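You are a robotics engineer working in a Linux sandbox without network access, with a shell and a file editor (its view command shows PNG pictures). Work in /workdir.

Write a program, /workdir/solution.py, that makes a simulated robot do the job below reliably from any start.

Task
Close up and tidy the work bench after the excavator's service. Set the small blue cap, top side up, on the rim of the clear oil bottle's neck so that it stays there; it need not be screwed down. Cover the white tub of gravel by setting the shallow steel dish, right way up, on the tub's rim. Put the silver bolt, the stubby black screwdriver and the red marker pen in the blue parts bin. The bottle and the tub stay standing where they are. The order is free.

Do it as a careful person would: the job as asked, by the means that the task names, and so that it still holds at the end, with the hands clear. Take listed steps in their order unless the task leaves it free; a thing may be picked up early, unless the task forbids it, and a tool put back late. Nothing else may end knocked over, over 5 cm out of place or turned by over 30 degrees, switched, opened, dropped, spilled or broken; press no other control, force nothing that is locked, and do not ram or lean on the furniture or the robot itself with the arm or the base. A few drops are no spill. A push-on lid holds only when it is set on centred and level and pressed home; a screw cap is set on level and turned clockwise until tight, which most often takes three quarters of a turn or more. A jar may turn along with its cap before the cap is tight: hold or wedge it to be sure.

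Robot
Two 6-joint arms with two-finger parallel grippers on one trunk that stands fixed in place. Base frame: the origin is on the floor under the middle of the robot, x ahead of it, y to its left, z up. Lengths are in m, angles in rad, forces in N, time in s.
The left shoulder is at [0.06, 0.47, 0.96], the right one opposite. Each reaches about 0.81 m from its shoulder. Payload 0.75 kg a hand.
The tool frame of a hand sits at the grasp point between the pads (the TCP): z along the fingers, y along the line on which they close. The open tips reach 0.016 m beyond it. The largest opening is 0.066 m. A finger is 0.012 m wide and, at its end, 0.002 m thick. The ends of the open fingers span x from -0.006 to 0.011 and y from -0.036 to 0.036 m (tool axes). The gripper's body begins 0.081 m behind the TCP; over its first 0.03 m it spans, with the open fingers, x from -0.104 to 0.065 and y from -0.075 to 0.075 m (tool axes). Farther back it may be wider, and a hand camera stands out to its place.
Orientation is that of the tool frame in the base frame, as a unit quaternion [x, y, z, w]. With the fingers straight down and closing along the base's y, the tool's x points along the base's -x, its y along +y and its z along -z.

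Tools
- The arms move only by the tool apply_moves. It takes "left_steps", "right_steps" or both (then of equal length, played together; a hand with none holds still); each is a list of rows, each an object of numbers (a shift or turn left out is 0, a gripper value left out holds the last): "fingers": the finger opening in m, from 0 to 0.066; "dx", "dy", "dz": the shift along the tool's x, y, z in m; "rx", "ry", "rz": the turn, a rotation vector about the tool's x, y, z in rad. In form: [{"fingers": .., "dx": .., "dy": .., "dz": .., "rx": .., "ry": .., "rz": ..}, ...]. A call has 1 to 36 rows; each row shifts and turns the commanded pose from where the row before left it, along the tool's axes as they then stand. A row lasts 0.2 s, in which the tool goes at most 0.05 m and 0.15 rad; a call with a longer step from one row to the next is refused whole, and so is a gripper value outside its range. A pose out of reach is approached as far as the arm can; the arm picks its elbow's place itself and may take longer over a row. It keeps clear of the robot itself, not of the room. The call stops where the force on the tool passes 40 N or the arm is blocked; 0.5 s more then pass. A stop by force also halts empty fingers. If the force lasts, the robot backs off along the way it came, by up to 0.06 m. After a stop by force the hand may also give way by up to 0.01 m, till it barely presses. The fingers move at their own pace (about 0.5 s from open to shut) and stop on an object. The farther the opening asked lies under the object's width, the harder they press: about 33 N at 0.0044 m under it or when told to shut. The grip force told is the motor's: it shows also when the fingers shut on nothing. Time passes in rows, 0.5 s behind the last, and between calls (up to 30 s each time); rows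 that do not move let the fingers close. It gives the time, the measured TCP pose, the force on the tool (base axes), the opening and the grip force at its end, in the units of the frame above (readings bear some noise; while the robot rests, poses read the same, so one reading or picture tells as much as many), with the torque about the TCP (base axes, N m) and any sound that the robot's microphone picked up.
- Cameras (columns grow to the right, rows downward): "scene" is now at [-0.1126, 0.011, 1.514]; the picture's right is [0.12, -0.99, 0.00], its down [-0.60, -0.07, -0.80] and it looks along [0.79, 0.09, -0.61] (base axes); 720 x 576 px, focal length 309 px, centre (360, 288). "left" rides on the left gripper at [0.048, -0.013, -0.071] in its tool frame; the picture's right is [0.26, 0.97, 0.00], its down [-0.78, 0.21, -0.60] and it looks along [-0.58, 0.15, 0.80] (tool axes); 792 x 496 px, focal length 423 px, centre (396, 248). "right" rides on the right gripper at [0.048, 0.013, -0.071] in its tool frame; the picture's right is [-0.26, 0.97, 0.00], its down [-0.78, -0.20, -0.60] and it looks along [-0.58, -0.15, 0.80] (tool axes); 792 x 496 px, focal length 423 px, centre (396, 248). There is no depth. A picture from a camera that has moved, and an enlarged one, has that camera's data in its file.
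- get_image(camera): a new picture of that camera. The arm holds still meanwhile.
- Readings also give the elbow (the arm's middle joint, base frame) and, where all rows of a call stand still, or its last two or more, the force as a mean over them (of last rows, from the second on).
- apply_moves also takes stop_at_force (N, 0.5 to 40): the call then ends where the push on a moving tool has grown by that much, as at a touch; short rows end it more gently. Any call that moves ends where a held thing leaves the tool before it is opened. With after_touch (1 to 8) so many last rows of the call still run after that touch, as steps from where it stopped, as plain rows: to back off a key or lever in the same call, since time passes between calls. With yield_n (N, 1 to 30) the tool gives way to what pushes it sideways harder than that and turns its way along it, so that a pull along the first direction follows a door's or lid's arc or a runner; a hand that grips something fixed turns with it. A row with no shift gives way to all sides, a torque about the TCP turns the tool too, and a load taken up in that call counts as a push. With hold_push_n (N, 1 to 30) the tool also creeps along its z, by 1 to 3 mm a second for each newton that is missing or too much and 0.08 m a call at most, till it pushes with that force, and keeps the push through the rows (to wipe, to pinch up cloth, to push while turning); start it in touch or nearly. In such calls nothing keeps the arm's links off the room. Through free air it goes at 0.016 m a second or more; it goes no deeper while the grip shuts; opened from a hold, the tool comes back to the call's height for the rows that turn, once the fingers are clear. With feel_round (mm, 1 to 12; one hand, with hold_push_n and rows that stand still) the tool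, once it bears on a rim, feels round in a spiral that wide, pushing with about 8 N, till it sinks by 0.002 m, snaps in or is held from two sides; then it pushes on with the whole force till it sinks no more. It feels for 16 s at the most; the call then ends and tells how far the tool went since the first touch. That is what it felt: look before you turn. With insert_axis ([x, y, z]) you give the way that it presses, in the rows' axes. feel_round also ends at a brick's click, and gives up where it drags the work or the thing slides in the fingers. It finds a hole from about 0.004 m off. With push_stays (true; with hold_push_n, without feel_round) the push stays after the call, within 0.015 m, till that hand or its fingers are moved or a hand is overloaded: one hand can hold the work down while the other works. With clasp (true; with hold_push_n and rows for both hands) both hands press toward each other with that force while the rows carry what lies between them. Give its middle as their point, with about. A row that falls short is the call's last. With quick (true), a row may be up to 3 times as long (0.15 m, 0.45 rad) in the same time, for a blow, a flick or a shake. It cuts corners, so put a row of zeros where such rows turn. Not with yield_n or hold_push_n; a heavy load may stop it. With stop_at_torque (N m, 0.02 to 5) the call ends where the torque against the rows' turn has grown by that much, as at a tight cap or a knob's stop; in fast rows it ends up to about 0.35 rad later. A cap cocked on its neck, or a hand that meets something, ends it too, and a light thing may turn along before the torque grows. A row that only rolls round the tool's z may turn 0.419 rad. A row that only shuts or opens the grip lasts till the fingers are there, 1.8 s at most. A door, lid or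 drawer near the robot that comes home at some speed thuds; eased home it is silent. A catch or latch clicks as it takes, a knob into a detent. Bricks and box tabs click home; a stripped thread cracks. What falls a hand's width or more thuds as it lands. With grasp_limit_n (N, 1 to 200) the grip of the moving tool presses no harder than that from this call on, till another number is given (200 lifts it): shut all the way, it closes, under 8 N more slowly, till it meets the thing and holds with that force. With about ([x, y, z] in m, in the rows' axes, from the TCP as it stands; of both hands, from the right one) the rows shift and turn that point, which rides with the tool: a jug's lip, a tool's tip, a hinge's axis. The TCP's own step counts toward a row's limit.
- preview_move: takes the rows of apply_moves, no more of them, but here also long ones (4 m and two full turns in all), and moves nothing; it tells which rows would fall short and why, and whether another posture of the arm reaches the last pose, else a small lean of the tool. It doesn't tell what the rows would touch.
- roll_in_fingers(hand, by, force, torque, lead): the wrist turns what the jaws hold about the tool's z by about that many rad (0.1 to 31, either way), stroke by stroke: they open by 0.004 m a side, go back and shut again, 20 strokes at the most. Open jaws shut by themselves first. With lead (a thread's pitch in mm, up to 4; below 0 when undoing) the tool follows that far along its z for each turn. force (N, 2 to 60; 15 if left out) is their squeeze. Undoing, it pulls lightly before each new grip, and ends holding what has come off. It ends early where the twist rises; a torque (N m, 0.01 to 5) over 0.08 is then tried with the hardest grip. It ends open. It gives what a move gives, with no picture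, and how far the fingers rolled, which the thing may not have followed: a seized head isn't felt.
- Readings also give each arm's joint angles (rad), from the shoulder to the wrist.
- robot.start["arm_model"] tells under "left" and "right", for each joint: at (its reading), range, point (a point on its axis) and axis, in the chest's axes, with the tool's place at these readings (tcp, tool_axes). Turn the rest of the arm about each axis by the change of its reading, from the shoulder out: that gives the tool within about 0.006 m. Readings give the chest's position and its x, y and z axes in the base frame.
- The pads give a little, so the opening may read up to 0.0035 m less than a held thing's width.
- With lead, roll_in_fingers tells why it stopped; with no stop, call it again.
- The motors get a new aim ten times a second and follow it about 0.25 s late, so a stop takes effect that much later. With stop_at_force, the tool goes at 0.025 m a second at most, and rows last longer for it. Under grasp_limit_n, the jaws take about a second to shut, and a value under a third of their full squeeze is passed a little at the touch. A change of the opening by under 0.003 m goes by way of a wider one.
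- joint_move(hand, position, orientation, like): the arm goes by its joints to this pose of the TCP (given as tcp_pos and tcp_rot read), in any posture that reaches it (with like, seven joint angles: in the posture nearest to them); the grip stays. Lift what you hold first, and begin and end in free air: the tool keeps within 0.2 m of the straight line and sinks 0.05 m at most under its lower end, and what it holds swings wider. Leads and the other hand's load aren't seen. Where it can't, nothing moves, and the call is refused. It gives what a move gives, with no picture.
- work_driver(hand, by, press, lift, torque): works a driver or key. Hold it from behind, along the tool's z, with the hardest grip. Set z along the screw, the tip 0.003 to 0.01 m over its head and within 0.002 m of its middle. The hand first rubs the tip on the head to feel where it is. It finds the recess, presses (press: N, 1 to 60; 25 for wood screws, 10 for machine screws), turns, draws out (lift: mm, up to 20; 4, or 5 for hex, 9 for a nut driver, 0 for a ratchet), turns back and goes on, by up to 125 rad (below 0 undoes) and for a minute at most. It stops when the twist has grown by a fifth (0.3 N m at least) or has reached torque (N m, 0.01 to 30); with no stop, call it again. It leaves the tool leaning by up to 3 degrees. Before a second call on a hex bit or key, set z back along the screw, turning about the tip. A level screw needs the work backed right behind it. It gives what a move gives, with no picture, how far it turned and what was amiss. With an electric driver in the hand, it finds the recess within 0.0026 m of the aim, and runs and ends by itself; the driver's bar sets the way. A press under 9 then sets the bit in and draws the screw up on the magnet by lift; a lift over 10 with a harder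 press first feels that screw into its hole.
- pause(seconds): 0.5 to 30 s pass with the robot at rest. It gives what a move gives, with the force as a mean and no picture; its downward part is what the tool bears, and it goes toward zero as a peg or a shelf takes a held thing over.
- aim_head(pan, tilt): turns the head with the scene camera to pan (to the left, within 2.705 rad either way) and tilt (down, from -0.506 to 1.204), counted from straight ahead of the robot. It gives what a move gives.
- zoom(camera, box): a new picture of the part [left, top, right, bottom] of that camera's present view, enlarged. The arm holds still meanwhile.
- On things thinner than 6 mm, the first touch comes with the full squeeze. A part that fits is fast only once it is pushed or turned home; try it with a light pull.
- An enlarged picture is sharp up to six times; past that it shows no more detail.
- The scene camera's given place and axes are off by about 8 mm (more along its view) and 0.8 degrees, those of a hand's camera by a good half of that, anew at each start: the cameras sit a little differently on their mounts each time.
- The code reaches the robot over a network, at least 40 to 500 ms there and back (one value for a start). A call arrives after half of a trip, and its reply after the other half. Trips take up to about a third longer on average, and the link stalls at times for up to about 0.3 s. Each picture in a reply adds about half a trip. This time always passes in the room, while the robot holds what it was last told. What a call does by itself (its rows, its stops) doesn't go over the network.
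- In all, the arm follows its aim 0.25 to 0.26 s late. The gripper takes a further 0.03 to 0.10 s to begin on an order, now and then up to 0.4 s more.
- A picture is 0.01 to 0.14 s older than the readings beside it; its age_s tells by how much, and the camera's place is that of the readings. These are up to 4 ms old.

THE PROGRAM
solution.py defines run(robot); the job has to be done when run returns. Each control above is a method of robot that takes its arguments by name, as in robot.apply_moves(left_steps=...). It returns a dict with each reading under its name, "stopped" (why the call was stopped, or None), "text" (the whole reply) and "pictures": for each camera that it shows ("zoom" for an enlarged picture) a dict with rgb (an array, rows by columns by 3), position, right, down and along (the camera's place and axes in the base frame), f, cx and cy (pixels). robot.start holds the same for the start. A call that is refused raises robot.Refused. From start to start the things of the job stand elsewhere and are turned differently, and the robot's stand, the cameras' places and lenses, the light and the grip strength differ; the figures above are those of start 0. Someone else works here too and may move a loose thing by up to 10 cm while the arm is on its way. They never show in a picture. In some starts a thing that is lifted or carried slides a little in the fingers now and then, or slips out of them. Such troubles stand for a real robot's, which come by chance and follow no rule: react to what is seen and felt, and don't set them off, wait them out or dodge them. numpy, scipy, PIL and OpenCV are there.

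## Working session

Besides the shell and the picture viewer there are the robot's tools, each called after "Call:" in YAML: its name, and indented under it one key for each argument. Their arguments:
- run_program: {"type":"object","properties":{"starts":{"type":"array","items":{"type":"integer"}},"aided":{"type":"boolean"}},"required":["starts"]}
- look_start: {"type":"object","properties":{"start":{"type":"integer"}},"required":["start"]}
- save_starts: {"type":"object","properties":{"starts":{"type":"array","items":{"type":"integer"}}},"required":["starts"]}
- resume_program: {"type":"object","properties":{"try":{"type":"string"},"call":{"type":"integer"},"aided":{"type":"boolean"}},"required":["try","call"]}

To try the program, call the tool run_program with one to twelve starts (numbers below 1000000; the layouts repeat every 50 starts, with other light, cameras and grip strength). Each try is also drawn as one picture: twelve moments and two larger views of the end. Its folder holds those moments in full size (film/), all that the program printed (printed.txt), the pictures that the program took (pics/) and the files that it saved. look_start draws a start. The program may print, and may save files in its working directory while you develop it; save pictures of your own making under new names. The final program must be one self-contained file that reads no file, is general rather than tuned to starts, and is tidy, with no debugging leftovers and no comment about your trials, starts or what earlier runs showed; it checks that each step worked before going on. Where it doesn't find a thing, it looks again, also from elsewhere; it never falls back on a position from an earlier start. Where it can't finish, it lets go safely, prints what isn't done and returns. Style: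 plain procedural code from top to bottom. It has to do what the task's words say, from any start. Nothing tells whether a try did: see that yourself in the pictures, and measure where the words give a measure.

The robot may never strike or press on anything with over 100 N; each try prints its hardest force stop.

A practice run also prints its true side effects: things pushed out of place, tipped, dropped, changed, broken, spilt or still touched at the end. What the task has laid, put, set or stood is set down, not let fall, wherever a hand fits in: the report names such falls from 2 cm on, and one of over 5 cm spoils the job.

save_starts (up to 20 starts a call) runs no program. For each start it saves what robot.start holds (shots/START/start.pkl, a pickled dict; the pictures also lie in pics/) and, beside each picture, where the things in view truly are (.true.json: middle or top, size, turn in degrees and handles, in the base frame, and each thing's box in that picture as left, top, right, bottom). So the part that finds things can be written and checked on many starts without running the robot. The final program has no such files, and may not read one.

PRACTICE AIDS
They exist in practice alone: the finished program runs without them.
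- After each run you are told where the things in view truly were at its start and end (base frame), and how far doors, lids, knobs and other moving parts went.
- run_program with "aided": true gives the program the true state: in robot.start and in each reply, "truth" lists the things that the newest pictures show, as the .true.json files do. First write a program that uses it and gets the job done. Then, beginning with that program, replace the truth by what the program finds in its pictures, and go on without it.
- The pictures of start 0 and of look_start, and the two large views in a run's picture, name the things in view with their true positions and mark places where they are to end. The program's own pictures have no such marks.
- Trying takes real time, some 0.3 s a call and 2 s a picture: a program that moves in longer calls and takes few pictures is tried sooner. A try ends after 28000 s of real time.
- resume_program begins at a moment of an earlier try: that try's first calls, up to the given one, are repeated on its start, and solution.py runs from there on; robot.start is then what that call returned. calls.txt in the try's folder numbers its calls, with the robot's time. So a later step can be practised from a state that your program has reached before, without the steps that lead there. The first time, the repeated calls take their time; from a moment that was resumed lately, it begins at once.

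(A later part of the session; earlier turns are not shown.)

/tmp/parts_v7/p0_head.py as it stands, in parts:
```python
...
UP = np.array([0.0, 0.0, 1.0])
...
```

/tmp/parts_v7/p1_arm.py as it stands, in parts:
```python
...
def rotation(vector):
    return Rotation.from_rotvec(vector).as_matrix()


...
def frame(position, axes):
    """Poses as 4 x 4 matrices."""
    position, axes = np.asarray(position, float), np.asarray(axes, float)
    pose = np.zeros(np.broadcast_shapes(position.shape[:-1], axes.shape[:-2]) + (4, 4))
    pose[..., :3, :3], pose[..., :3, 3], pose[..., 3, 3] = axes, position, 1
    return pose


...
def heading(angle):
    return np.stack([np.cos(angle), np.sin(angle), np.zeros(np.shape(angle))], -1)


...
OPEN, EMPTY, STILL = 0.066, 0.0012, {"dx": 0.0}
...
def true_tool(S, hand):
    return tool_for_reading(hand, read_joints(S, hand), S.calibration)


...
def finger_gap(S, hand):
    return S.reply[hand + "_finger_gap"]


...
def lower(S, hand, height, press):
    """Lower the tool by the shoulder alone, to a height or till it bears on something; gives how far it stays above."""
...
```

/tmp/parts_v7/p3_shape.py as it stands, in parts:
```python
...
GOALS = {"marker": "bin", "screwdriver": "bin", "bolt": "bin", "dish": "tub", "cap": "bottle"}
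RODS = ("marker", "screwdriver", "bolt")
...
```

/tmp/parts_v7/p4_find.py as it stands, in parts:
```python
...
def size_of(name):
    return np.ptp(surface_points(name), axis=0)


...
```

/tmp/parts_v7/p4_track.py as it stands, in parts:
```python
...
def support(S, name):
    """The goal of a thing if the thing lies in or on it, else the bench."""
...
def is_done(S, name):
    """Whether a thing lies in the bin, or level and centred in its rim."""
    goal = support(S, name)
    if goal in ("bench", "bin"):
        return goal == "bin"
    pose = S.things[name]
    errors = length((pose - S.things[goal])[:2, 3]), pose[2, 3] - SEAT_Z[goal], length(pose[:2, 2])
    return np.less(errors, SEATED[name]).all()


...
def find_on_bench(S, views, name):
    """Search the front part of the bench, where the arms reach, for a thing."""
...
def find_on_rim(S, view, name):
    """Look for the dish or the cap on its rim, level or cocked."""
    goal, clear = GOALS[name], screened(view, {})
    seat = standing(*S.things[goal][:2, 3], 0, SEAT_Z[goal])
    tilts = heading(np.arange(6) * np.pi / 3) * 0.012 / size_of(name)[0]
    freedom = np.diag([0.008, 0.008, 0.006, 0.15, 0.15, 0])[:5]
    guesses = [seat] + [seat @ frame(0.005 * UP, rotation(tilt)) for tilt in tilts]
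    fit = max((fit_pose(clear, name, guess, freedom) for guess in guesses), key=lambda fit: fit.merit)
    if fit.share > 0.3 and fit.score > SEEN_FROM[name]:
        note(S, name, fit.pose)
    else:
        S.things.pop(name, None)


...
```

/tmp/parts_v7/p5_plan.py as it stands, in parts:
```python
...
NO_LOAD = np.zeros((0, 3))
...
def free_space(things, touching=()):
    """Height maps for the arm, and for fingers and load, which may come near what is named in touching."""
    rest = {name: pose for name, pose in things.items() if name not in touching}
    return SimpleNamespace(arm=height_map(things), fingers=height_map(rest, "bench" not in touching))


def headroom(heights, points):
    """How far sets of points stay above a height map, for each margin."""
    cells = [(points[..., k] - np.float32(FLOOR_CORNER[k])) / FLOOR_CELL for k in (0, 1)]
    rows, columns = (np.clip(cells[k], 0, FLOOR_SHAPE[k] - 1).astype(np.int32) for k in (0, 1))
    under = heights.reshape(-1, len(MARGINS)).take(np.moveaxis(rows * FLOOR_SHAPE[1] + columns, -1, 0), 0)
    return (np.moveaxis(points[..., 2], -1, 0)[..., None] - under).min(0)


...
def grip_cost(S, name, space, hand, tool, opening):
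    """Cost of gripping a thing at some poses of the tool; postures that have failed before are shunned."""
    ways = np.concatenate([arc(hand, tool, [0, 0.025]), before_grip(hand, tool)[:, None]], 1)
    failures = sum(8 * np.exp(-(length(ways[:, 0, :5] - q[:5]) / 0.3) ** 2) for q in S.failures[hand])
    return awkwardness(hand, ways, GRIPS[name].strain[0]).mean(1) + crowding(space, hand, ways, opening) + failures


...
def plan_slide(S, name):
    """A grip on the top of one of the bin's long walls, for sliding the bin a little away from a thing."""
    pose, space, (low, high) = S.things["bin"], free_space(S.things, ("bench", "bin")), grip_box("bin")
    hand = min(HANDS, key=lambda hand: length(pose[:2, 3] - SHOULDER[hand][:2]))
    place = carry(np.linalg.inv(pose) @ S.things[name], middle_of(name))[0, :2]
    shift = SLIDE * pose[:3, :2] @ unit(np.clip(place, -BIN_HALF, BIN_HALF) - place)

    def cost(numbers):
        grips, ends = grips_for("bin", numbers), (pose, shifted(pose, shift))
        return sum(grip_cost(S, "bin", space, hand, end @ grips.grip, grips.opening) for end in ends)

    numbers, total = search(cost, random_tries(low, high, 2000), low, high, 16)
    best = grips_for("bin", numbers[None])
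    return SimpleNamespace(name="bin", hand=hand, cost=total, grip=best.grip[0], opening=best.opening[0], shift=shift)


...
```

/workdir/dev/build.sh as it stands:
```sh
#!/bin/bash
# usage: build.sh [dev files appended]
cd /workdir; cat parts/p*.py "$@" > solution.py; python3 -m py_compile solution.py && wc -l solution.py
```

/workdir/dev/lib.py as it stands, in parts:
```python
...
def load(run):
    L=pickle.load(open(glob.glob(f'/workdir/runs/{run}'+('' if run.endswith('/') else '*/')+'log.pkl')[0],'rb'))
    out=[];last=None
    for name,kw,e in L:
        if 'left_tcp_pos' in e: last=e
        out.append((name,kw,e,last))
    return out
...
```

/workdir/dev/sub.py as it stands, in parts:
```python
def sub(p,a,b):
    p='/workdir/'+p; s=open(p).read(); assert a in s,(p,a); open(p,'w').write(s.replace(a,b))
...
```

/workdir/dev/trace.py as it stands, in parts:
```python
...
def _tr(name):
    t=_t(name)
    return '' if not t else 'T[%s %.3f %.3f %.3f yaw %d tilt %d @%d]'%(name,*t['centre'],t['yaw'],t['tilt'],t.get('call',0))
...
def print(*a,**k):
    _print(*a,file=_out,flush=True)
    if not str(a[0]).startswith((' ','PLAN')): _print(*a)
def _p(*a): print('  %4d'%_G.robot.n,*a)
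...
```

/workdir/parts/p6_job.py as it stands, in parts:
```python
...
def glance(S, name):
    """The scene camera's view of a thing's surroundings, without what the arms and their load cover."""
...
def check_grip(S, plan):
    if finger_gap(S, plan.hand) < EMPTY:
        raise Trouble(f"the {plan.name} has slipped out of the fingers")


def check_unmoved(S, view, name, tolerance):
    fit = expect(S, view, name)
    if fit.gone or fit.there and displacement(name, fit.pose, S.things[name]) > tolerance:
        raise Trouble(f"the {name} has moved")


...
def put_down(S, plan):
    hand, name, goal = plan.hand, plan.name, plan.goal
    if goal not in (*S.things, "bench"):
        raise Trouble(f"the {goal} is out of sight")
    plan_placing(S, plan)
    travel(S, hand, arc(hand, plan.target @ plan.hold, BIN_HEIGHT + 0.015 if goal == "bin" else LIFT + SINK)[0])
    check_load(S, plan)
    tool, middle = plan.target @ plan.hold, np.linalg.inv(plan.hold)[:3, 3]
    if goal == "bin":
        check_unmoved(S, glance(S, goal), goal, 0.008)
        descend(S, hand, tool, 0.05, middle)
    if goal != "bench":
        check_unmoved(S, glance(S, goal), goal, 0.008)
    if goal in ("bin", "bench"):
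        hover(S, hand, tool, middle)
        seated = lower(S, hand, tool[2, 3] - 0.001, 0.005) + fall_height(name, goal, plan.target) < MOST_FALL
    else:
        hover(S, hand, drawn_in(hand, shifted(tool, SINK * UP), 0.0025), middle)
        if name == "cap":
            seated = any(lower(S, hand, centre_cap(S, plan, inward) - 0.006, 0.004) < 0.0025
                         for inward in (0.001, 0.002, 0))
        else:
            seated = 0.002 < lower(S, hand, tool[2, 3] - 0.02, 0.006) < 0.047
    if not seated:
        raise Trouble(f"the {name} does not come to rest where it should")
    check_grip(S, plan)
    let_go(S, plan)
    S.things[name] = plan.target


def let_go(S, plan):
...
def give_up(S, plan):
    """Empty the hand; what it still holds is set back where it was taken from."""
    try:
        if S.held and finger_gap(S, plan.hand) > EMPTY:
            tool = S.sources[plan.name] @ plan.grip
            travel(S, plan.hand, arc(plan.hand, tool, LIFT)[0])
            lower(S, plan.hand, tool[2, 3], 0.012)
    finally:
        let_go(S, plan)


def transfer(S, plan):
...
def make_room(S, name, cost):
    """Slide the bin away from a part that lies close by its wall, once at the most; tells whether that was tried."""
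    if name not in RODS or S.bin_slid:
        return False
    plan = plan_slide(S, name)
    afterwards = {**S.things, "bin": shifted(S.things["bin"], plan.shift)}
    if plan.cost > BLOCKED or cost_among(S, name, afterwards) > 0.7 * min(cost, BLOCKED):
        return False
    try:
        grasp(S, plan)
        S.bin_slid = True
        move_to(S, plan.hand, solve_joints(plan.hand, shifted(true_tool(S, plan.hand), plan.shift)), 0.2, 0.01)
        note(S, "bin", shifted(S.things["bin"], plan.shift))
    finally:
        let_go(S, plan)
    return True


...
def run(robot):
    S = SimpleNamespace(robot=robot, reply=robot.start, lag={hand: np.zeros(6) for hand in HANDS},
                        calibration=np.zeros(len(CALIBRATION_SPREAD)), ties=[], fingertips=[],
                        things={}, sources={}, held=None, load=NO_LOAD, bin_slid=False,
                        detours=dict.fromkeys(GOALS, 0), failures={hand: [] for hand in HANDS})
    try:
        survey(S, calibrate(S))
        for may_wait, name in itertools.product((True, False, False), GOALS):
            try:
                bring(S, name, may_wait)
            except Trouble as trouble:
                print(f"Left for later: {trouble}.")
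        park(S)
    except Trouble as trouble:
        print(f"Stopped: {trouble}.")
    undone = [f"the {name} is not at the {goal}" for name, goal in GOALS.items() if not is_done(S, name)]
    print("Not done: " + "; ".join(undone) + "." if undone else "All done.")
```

View /workdir/runs/024_start107/film.png

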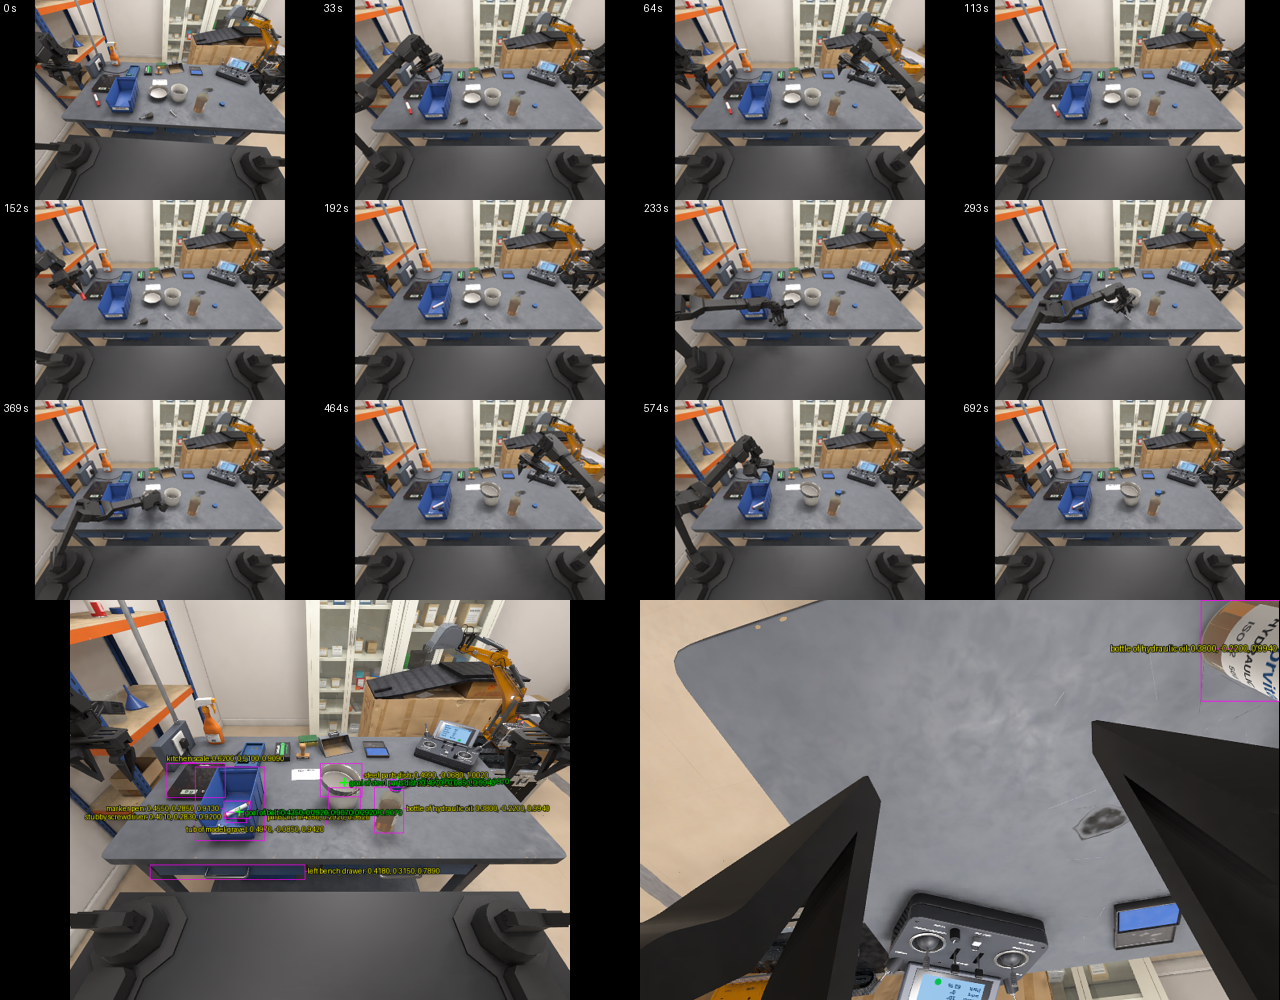

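```bash
cd /workdir && cat > dev/slides.py <<'E'
import glob,re,numpy as np
for f in sorted(glob.glob('/workdir/runs/0[12][0-9]_*/trace.txt')):
    cur=None; out=[]; seq=[]
    def flush():
        if len(seq)>1:
            v=np.array([s[1] for s in seq]); g=np.array([s[2] for s in seq])
            d=np.abs(v-v[0]).max()
            if d>(2.0 if cur=='cap' else 6) or np.ptp(g)>0.0015: out.append('%s d%.1f gap%.1f'%(cur,d,1000*np.ptp(g)))
    for l in open(f):
        if l.startswith('PLAN'): flush(); seq=[]; cur=l.split()[2]
        m=re.match(r'\s*(\d+) load (\w+) True .*gap ([\d.]+) \[(.*)\]',l)
        if m: seq.append((int(m[1]),[float(x) for x in m[4].split()],float(m[3])))
        m=re.match(r'\s*(\d+) held (\w+) err \[(.*?)\].*gap ([\d.]+)',l)
        if m: seq.append((int(m[1]),[float(x) for x in m[3].split()],float(m[4])))
        if 'slipped' in l: out.append('SLIP '+l.split()[3])
    flush()
    if out: print(f.split('/')[3],out)
E
python3 dev/slides.py; ls runs/*/trace.txt | wc -l; for r in 012_start2 013_start4 013_start8 015_start13 017_start13 021_start64; do echo == $r; grep -hE "left the tool| gap 0.0 |gap 0.000" runs/$r/trace.txt runs/$r/printed.txt 2>/dev/null | cut -c1-150 | head -4; done
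```

```text
014_start18 ['screwdriver d9.8 gap0.0']
015_start13 ['SLIP screwdriver', 'cap d2.1 gap0.1']
015_start23 ['bolt d6.1 gap0.1']
015_start25 ['screwdriver d6.9 gap0.5']
015_start26 ['dish d6.4 gap0.0', 'cap d2.7 gap0.3']
017_start13 ['SLIP marker', 'SLIP dish', 'dish d21.5 gap0.6', 'cap d5.3 gap0.0']
017_start23 ['bolt d7.4 gap0.0']
017_start31 ['dish d10.2 gap0.0']
018_start33 ['bolt d7.3 gap0.1']
018_start36 ['cap d2.6 gap0.0']
020_start32 ['bolt d6.6 gap0.0']
021_start56 ['screwdriver d7.5 gap0.1']
021_start64 ['SLIP screwdriver']
022_start68 ['cap d2.9 gap0.0']
022_start71 ['screwdriver d7.2 gap0.0']
022_start74 ['screwdriver d6.8 gap0.0']
023_start85 ['screwdriver d6.7 gap0.0']
023_start87 ['SLIP screwdriver']
024_start101 ['screwdriver d7.6 gap0.0']
024_start107 ['SLIP dish']
024_start109 ['bolt d10.0 gap0.0']
98
== 012_start2
   !! call 110 stopped in row 1 (left hand): the held thing left the tool; the commanded pose is now the measured one []
   110 gap 0.0 T[screwdriver 0.427 0.034 0.916 yaw -177 tilt 22 @110]
   !! call 428 stopped in row 8 (right hand): the held thing left the tool; the commanded pose is now the measured one []
   428 gap 0.0 T[dish 0.584 -0.028 0.921 yaw -95 tilt 0 @428]
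== 013_start4
   !! call 221 stopped in row 1 (left hand): the held thing left the tool; the commanded pose is now the measured one []
   221 gap 0.0 T[dish 0.480 0.071 0.921 yaw -97 tilt 0 @221]
== 013_start8
   !! call 224 stopped in row 1 (left hand): the held thing left the tool; the commanded pose is now the measured one []
   224 gap 0.0 T[dish 0.530 0.195 0.921 yaw -171 tilt 0 @224]
== 015_start13
   !! call 114 stopped in row 1 (left hand): the held thing left the tool; the commanded pose is now the measured one []
   114 gap 0.0001 T[screwdriver 0.444 0.116 0.910 yaw -24 tilt 154 @114]
== 017_start13
    61 gap 0.0 T[marker 0.515 0.389 0.910 yaw 28 tilt 98 @61]
   !! call 285 stopped in row 17 (left hand): the held thing left the tool; the commanded pose is now the measured one []
   285 gap 0.0001 T[dish 0.417 -0.006 0.922 yaw -89 tilt 1 @285]
== 021_start64
   !! call 111 stopped in row 1 (left hand): the held thing left the tool; the commanded pose is now the measured one []
   111 gap 0.0 T[screwdriver 0.447 0.158 0.916 yaw 85 tilt 22 @111]
```

```bash
cd /workdir && cat dev/force.py; cat dev/dbg.py; grep -n "support(S" parts/*.py | cut -c1-170
```

```text
_count={'dish':0,'cap':0}
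_isd=is_done
def is_done(S,name):
    return _isd(S,name) and (name not in _count or _count[name]>=2)
_tf=transfer
def transfer(S,plan):
    _tf(S,plan)
    if plan.name in _count and plan.goal!='bench' and _isd(S,plan.name): _count[plan.name]+=1
_br=bring
def bring(S,name,may_wait):
    if name=='bolt' and not S.bin_slid and not hasattr(S,'forced'):
        S.forced=1; survey(S); S.sources[name]=S.things[name]
        make_room(S,name,1e9) if not globals().update(cost_among=lambda *a:0) else 0
        globals().update(cost_among=_ca)
    _br(S,name,may_wait)
_ca=cost_among
import pickle, time
class Logged:
    def __init__(s,robot):
        s._r=robot; s.start=robot.start; s.Refused=robot.Refused; s.log=[('start',{},s.pack(robot.start))]; s.truth={}; s.n=0; s.pic=2
        for t in robot.start.get('truth') or []: s.truth[t['name']]=t
    def __getattr__(s,name):
        def f(**kw):
            r=getattr(s._r,name)(**kw); s.n+=1
            for t in r.get('truth') or []: s.truth[t['name']]=dict(t,call=s.n)
            s.log.append((name,kw,s.pack(r)))
            if r.get('stopped') or 'out of reach' in r['text']: print('   !! call',s.n,r.get('stopped'),[l for l in r['text'].split('\n') if 'reach' in l])
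            return r
        return f
    def pack(s,r):
        e={k:v for k,v in r.items() if k!='pictures'}
        e['pictures']={c:dict(p,rgb=cv2.imencode('.jpg',p['rgb'],[cv2.IMWRITE_JPEG_QUALITY,97,cv2.IMWRITE_JPEG_SAMPLING_FACTOR,cv2.IMWRITE_JPEG_SAMPLING_FACTOR_444])[1]) for c,p in r.get('pictures',{}).items()}
        return e
    def save(s): pickle.dump(s.log,open('log.pkl','wb'))
np.set_printoptions(suppress=True,linewidth=200,precision=4)
parts/p4_track.py:18:def support(S, name):
parts/p4_track.py:31:    goal = support(S, name)
parts/p4_track.py:41:    for rod in [rod for rod in RODS if support(S, rod) == name]:
parts/p4_track.py:57:    nearer = {other: pose for other, pose in others(S, name, support(S, name)).items()
parts/p4_track.py:58:              if distance(pose) < distance(S.things[name]) and support(S, other) != "bin" or support(S, other) == name}
parts/p4_track.py:100:    expected = {rod: S.things.pop(rod) for rod in RODS if support(S, rod) == "bin"}
parts/p5_plan.py:178:    things = {other: shifted(pose, -0.012 * UP * (support(S, other) == "bin"))
parts/p5_plan.py:207:    here, there = free_space(S.things, ("bench", name, support(S, name))), goal_space(S, name, goal)
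parts/p5_plan.py:343:    contents = [name for name in GOALS if support(S, name) == goal]
parts/p6_job.py:94:        if name in S.things and support(S, name) != "bin":
parts/p6_job.py:96:            if fit.there and support(S, name) == "bench":
parts/p6_job.py:98:            elif fit.gone and not find_on_bench(S, [view], name) and support(S, name) == "bench":
parts/p6_job.py:150:        space = free_space(S.things, ("bench", name, support(S, name)))
```

```bash
cd /workdir && python3 - <<'E'
import glob,re,numpy as np
for nm in('tub','bottle'):
    D=[]
    for f in sorted(glob.glob('/workdir/runs/02[1-4]_*/trace.txt')):
        e0=None
        for l in open(f):
            m=re.match(r'\s*(\d+) find %s 1 None err \[(.*?)\]'%nm,l)
            if m: e0=np.array(m[2].split(),float)
            m=re.match(r'\s*(\d+) expect %s None sc ([\d.]+) sh ([\d.]+) there err \[(.*?)\]'%nm,l)
            if m and e0 is not None: D.append((np.linalg.norm((np.array(m[4].split(),float)-e0)[:2]),float(m[2]),float(m[3])))
    D=np.array(D); print(nm,len(D),np.percentile(D[:,0],[50,90,100]),np.percentile(D[:,1],[0,10,50]),np.percentile(D[:,2],[0,10,50]))
E
grep -h "on rim" runs/02[1-4]_*/trace.txt | grep dish | awk '{print $1}' | wc -l; sed -n 70,120p dev/trace.py
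```

```text
tub 44 [0.62015621 0.97658633 1.58113883] [0.73  0.743 0.77 ] [0.32  0.426 0.515]
bottle 48 [0.57439031 0.94339811 1.08166538] [0.7   0.71  0.755] [0.8   0.899 1.   ]
49
_wrap('let_go',lambda r,S,plan:_p('let go',_tr(plan.name),_tr(GOALS.get(plan.name))))
_wrap('check_grip',None,lambda S,plan:GRIPS[plan.name].width[0]<finger_gap(S,plan.hand)<GRIPS[plan.name].width[1] or _p('gap',finger_gap(S,plan.hand),_tr(plan.name)))
_wrap('move_to',lambda r,S,hand,q,*a:miss(S,hand,q)>0.012 and _p('miss %.0f'%(1000*miss(S,hand,q))))
_wrap('survey',lambda r,S,*a:(_keep(S),_p('survey',[n for n in GOALS if is_done(S,n)],'missing',[n for n in TN.values() if n not in S.things],'cpu %.0f'%time.process_time(),'MB',__import__('resource').getrusage(0).ru_maxrss//1024,'t',S.reply['time'])))
_run=run
def run(robot):
    _G.robot=Logged(robot); _G.robot.states={}
    try: _run(_G.robot)
    finally:
        _G.robot.save(); pickle.dump(_G.robot.states,open('states.pkl','wb'))
        if _G.S: pickle.dump(_G.S.calibration,open('cal.pkl','wb'))
_wrap('plan_slide',lambda r,S,name:_p('SLIDE plan',r.hand,'%.1f'%r.cost,r.shift.round(3)))
_wrap('make_room',lambda r,S,name,cost:_p('ROOM',name,'%.1f'%cost,r,_tr('bin')))
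```

```bash
cd /workdir && python3 - <<'E'
exec(open('/workdir/dev/sub.py').read())
# tub and bottle are kept when something may cover them
sub('parts/p6_job.py','''            elif fit.gone and not find_on_bench(S, [view], name) and support(S, name) == "bench":
                del S.things[name]
''','''            elif fit.gone and not find_on_bench(S, [view], name) and support(S, name) == "bench":
                # What has been dropped may lie on its goal and hide it.
                if not any(GOALS[other] == name for other in S.dropped):
                    del S.things[name]
''')
sub('parts/p4_track.py','''    tilts = heading(np.arange(6) * np.pi / 3) * 0.012 / size_of(name)[0]
    freedom = np.diag([0.008, 0.008, 0.006, 0.15, 0.15, 0])[:5]
    guesses = [seat] + [seat @ frame(0.005 * UP, rotation(tilt)) for tilt in tilts]
''','''    pivot, freedom = 0.6 * size_of(name)[0] * UP, np.diag([0.008, 0.008, 0.006, 0.15, 0.15, 0])[:5]
    tilts = np.r_[0.2 * heading(np.arange(6) * np.pi / 3), 0.4 * heading(np.arange(10) * np.pi / 5)]
    guesses = [seat] + [seat @ frame(pivot + 0.004 * UP, rotation(tilt)) @ frame(-pivot, np.eye(3)) for tilt in tilts]
''')
sub('parts/p4_track.py','''    """Whether a thing lies in the bin, or level and centred in its rim."""
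    goal = support(S, name)
    if goal in ("bench", "bin"):
''','''    """Whether a thing has been set down in the bin, or level and centred in its rim."""
    goal = support(S, name)
    if name in S.dropped:
        return False
    if goal in ("bench", "bin"):
''')
sub('parts/p5_plan.py','''def headroom(heights, points):''','''def grip_space(S, name):
    """Free space for gripping a thing; the fingers may come near a rim under it, but not near the bin's walls."""
    return free_space(S.things, ("bench", name) if name in RODS else ("bench", name, support(S, name)))


def headroom(heights, points):''')
sub('parts/p5_plan.py','''free_space(S.things, ("bench", name, support(S, name))), goal_space''','''grip_space(S, name), goal_space''')
sub('parts/p5_plan.py','''S.things["bin"], free_space(S.things, ("bench", "bin")), grip_box''','''S.things["bin"], grip_space(S, "bin"), grip_box''')
sub('parts/p6_job.py','''        space = free_space(S.things, ("bench", name, support(S, name)))
        if not grip_cost(S, name, space, hand,''','''        if not grip_cost(S, name, grip_space(S, name), hand,''')
sub('parts/p6_job.py','''    if finger_gap(S, plan.hand) < EMPTY:
        raise''','''    if finger_gap(S, plan.hand) < EMPTY:
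        S.dropped.add(plan.name)
        raise''')
sub('parts/p6_job.py','''    S.things[name] = plan.target
''','''    S.things[name] = plan.target
    S.dropped.discard(name)
''')
sub('parts/p6_job.py','''        check_unmoved(S, glance(S, goal), goal, 0.008)
    if goal in ("bin", "bench"):''','''        check_unmoved(S, glance(S, goal), goal, 0.008 if goal == "bin" else 0.004)
    if goal in ("bin", "bench"):''')
sub('parts/p6_job.py','''load=NO_LOAD, bin_slid=False,''','''load=NO_LOAD, dropped=set(), bin_slid=False,''')
sub('parts/p6_job.py','''    undone = [f"the {name} is not at the {goal}" for name, goal in GOALS.items() if not is_done(S, name)]''',
'''    undone = [f"the {name} has not been set down at the {GOALS[name]}" for name in GOALS if not is_done(S, name)]''')
sub('parts/p6_job.py','''    if name not in RODS or S.bin_slid:''','''    if name not in RODS or support(S, name) == "bin" or S.bin_slid:''')
E
awk 'length>120' parts/*.py; sed -n '/^def pick_up/,/^def check_load/p;/^def transfer/,/^def make_room/p' parts/p6_job.py
```

```text
def pick_up(S, plan):
    hand, name = plan.hand, plan.name
    grasp(S, plan)
    S.held, S.sources[name] = name, S.things.pop(name)
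    plan.hold = shifted(plan.hold, (true_tool(S, hand) - S.sources[name] @ plan.grip)[2, 3] * UP)
    S.load = carry(np.linalg.inv(plan.hold), surface_points(name))
    lift(S, hand, LIFT)
    check_load(S, plan)


def check_load(S, plan):
def transfer(S, plan):
    try:
        pick_up(S, plan)
        deliver(S, plan)
    except Trouble as trouble:
        print(f"Starting over: {trouble}.")
        S.failures[plan.hand].append(solve_joints(plan.hand, S.sources[plan.name] @ plan.grip))
        return give_up(S, plan)
    if plan.goal == "bench":
        S.detours[plan.name] += 1
    else:
        inspect(S, plan.goal, plan.hand)


def make_room(S, name, cost):
```

```bash
cd /workdir && python3 - <<'E'
exec(open('/workdir/dev/sub.py').read())
sub('parts/p6_job.py','''                # What has been dropped may lie on its goal and hide it.
                if not any(GOALS[other] == name for other in S.dropped):
''','''                # A thing that is missing may lie on its goal and hide it.
                if all(other in S.things for other in GOALS if GOALS[other] == name):
''')
sub('parts/p6_job.py','''        S.dropped.add(plan.name)
        raise''','''        raise''')
sub('parts/p6_job.py','''            lower(S, plan.hand, tool[2, 3], 0.012)
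    finally:
''','''            lower(S, plan.hand, tool[2, 3], 0.012)
    finally:
        if S.held and finger_gap(S, plan.hand) <= EMPTY:
            S.dropped.add(plan.name)
''')
E
cat > dev/drop.py <<'E'

# development only: open the fingers once while a thing is carried, to practise the recovery
_DROP=__DROPS__
_done=set()
_play=play
def play(S,hand,rows):
    name=S.held
    if name in _DROP and name not in _done and S.load.size and S.sources[name] is not None:
        where=_DROP[name]; callers=[]; f=_sys._getframe()
        while f: callers.append(f.f_code.co_name); f=f.f_back
        hit=(where=='over' and 'descend' in callers) or (where=='way' and 'put_down' in callers and len(rows)>7) or (where=='low' and 'lower' in callers and 'put_down' in callers) or (where=='lift' and 'put_down' in callers)
        if hit:
            _done.add(name)
            if where=='way': _play(S,hand,rows[:len(rows)//2]); rows=rows[len(rows)//2:]
            _play(S,hand,[{'fingers':0.066},STILL,STILL]); _play(S,hand,[{'fingers':0.0},STILL,STILL])
            _p('FORCED DROP',name,where,'z %.3f'%true_tool(S,hand)[2,3],_tr(name))
            S.reply['stopped']='stopped: the held thing left the tool'
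            return S.reply['stopped']
    return _play(S,hand,rows)
E
dev/build.sh dev/dbg.py dev/trace.py
```

```text
1891 solution.py
```

Call:
run_program:
  starts: [107]
  aided: true

```text
start 107: the program ran to its end; ended at 517 s after 302 calls; force stops 0; side effects: none; picture: runs/025_start107/film.png
truly, at the start (base frame, m): lid middle [0.44, -0.4, 0.908], turned -90.0 degrees; bottle of hydraulic oil middle [0.38, -0.22, 0.994], turned 8.0 degrees; steel parts dish middle [0.51, 0.06, 0.921], turned -90.0 degrees; tub of model gravel middle [0.493, -0.089, 0.943], turned -4.0 degrees; marker pen middle [0.418, 0.507, 0.909], turned -143.0 degrees; parts bin middle [0.435, 0.292, 0.962], turned -88.0 degrees; stubby screwdriver middle [0.29, 0.123, 0.916], turned 110.0 degrees; bolt middle [0.331, -0.051, 0.909], turned -138.0 degrees; kitchen scale tare button middle [0.534, 0.455, 0.919], slid to -0.0 (shut 0.0, open 0.002); kitchen scale middle [0.62, 0.51, 0.909], turned -90.0 degrees; left bench drawer middle [0.418, 0.315, 0.789], slid to 0.0 (shut 0.0, open 0.34); right bench drawer middle [0.418, -0.27, 0.789], slid to 0.0 (shut 0.0, open 0.34)
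truly, at the end (base frame, m): lid middle [0.38, -0.22, 1.086], turned -67.0 degrees; bottle of hydraulic oil middle [0.38, -0.22, 0.994], turned 8.0 degrees; steel parts dish middle [0.489, -0.085, 0.996], turned -163.0 degrees; tub of model gravel middle [0.493, -0.089, 0.943], turned -4.0 degrees; marker pen middle [0.425, 0.29, 0.913], turned -53.0 degrees; parts bin middle [0.435, 0.292, 0.962], turned -88.0 degrees; stubby screwdriver middle [0.462, 0.303, 0.925], turned -96.0 degrees; bolt middle [0.378, 0.269, 0.912], turned 99.0 degrees; kitchen scale middle [0.62, 0.51, 0.909], turned -90.0 degrees
truly, parts that move: kitchen scale tare button slides from 0 (shut) to 2 (open) mm: -0 at the start, -0 to -0 on the way, -0 at the end; left bench drawer slides from 0 (shut) to 340 (open) mm: 0 at the start, 0 to 0 on the way, 0 at the end; right bench drawer slides from 0 (shut) to 340 (open) mm: 0 at the start, 0 to 0 on the way, 0 at the end; charger start key slides from 0 (shut) to 2 (open) mm: -0 at the start, -0 to -0 on the way, -0 at the end; oil flow dial turns from -120 (shut) to 120 (open) degrees: 0 at the start, 0 to 0 on the way, 0 at the end; transmitter power switch slides from -12 (shut) to 0 (open) mm: -0 at the start, -0 to -0 on the way, -0 at the end; right stick turns from 0 (shut) to 25 (open) degrees: 0 at the start, 0 to 0 on the way, 0 at the end; left stick turns from 0 (shut) to 25 (open) degrees: 0 at the start, 0 to 0 on the way, 0 at the end
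All done.
```

```bash
cd /workdir && awk '/PLAN.*dish/{f=1} /PLAN.*cap/{f=0} f' runs/025_start107/trace.txt | cut -c1-200
```

```text
PLAN 184 dish left tub 1.8 [ 0.31  0.21  0.7   0.17  0.    0.    0.   -1.17  0.    0.    0.    0.  ] T[dish 0.510 0.060 0.921 yaw -90 tilt 0 @184]
   188 expect dish left sc 0.73 sh 0.70 there err [3.9 0.2 0. ] yaw 0 tilt 0/0
   189 aim [ 0.9 -0.3] above 48.0
   193 lower left -3.2 T[dish 0.510 0.060 0.921 yaw -90 tilt 0 @193] 
   194 aim [ 0.3 -0.1] above 1.2
   195 expect dish left sc 0.66 sh 0.64 there err [3.9 0.2 0. ] yaw 0 tilt 0/0
   198 lower left -2.2 T[dish 0.510 0.060 0.921 yaw -90 tilt 0 @198] 
   201 load dish True sc 0.71 sh 0.40 err [12.6  0.7 -3.4] yaw 0 tilt 2/2 gap 0.0034 [-30.5  58.   46.4]
   204 load dish False sc 0.59 sh 0.45 err [ 8.  -7.3 -2.8] yaw 0 tilt 4/6 gap 0.0038 [-30.5  58.   46.4]
   205 expect tub None sc 0.76 sh 0.56 there err [ 4.4 -0.1 -0.5] yaw 0 tilt 0/0
   207 aim [-0.8 -0.2] above 40.8
   212 lower left -0.1 T[dish 0.486 -0.081 1.018 yaw -164 tilt 2 @212] T[tub 0.493 -0.089 0.943 yaw -4 tilt 0 @212]
   215 aim [-0.3 -0.6] above 6.0
   220 lower left 15.3 T[dish 0.489 -0.084 0.997 yaw -163 tilt 2 @220] T[tub 0.493 -0.089 0.942 yaw -4 tilt 0 @220]
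   222 miss 15
   222 let go T[dish 0.489 -0.085 0.996 yaw -163 tilt 0 @222] T[tub 0.493 -0.089 0.943 yaw -4 tilt 0 @222]
   226 on rim dish err [ 3.2  0.1 -0.3] yaw 0 tilt 0/0 True T[dish 0.489 -0.085 0.996 yaw -163 tilt 0 @226] T[tub 0.493 -0.089 0.943 yaw -4 tilt 0 @226]
   236 expect tub None sc 0.86 sh 0.26 hidden err [ 3.7  0.3 -0.5] yaw 0 tilt 0/0
   236 survey ['marker', 'screwdriver', 'bolt', 'dish'] missing [] cpu 122 MB 477 t 427.4
```

```bash
cd /workdir && python3 - <<'E'
s=open('/workdir/dev/drop.py').read()
s=s.replace("_DROP=__DROPS__","import random as _random\n_DROP={n:_random.choice(['way','way','over','low']) for n in GOALS}")
open('/workdir/dev/drop.py','w').write(s)
E
dev/build.sh dev/dbg.py dev/trace.py dev/drop.py
```

```text
1911 solution.py
```

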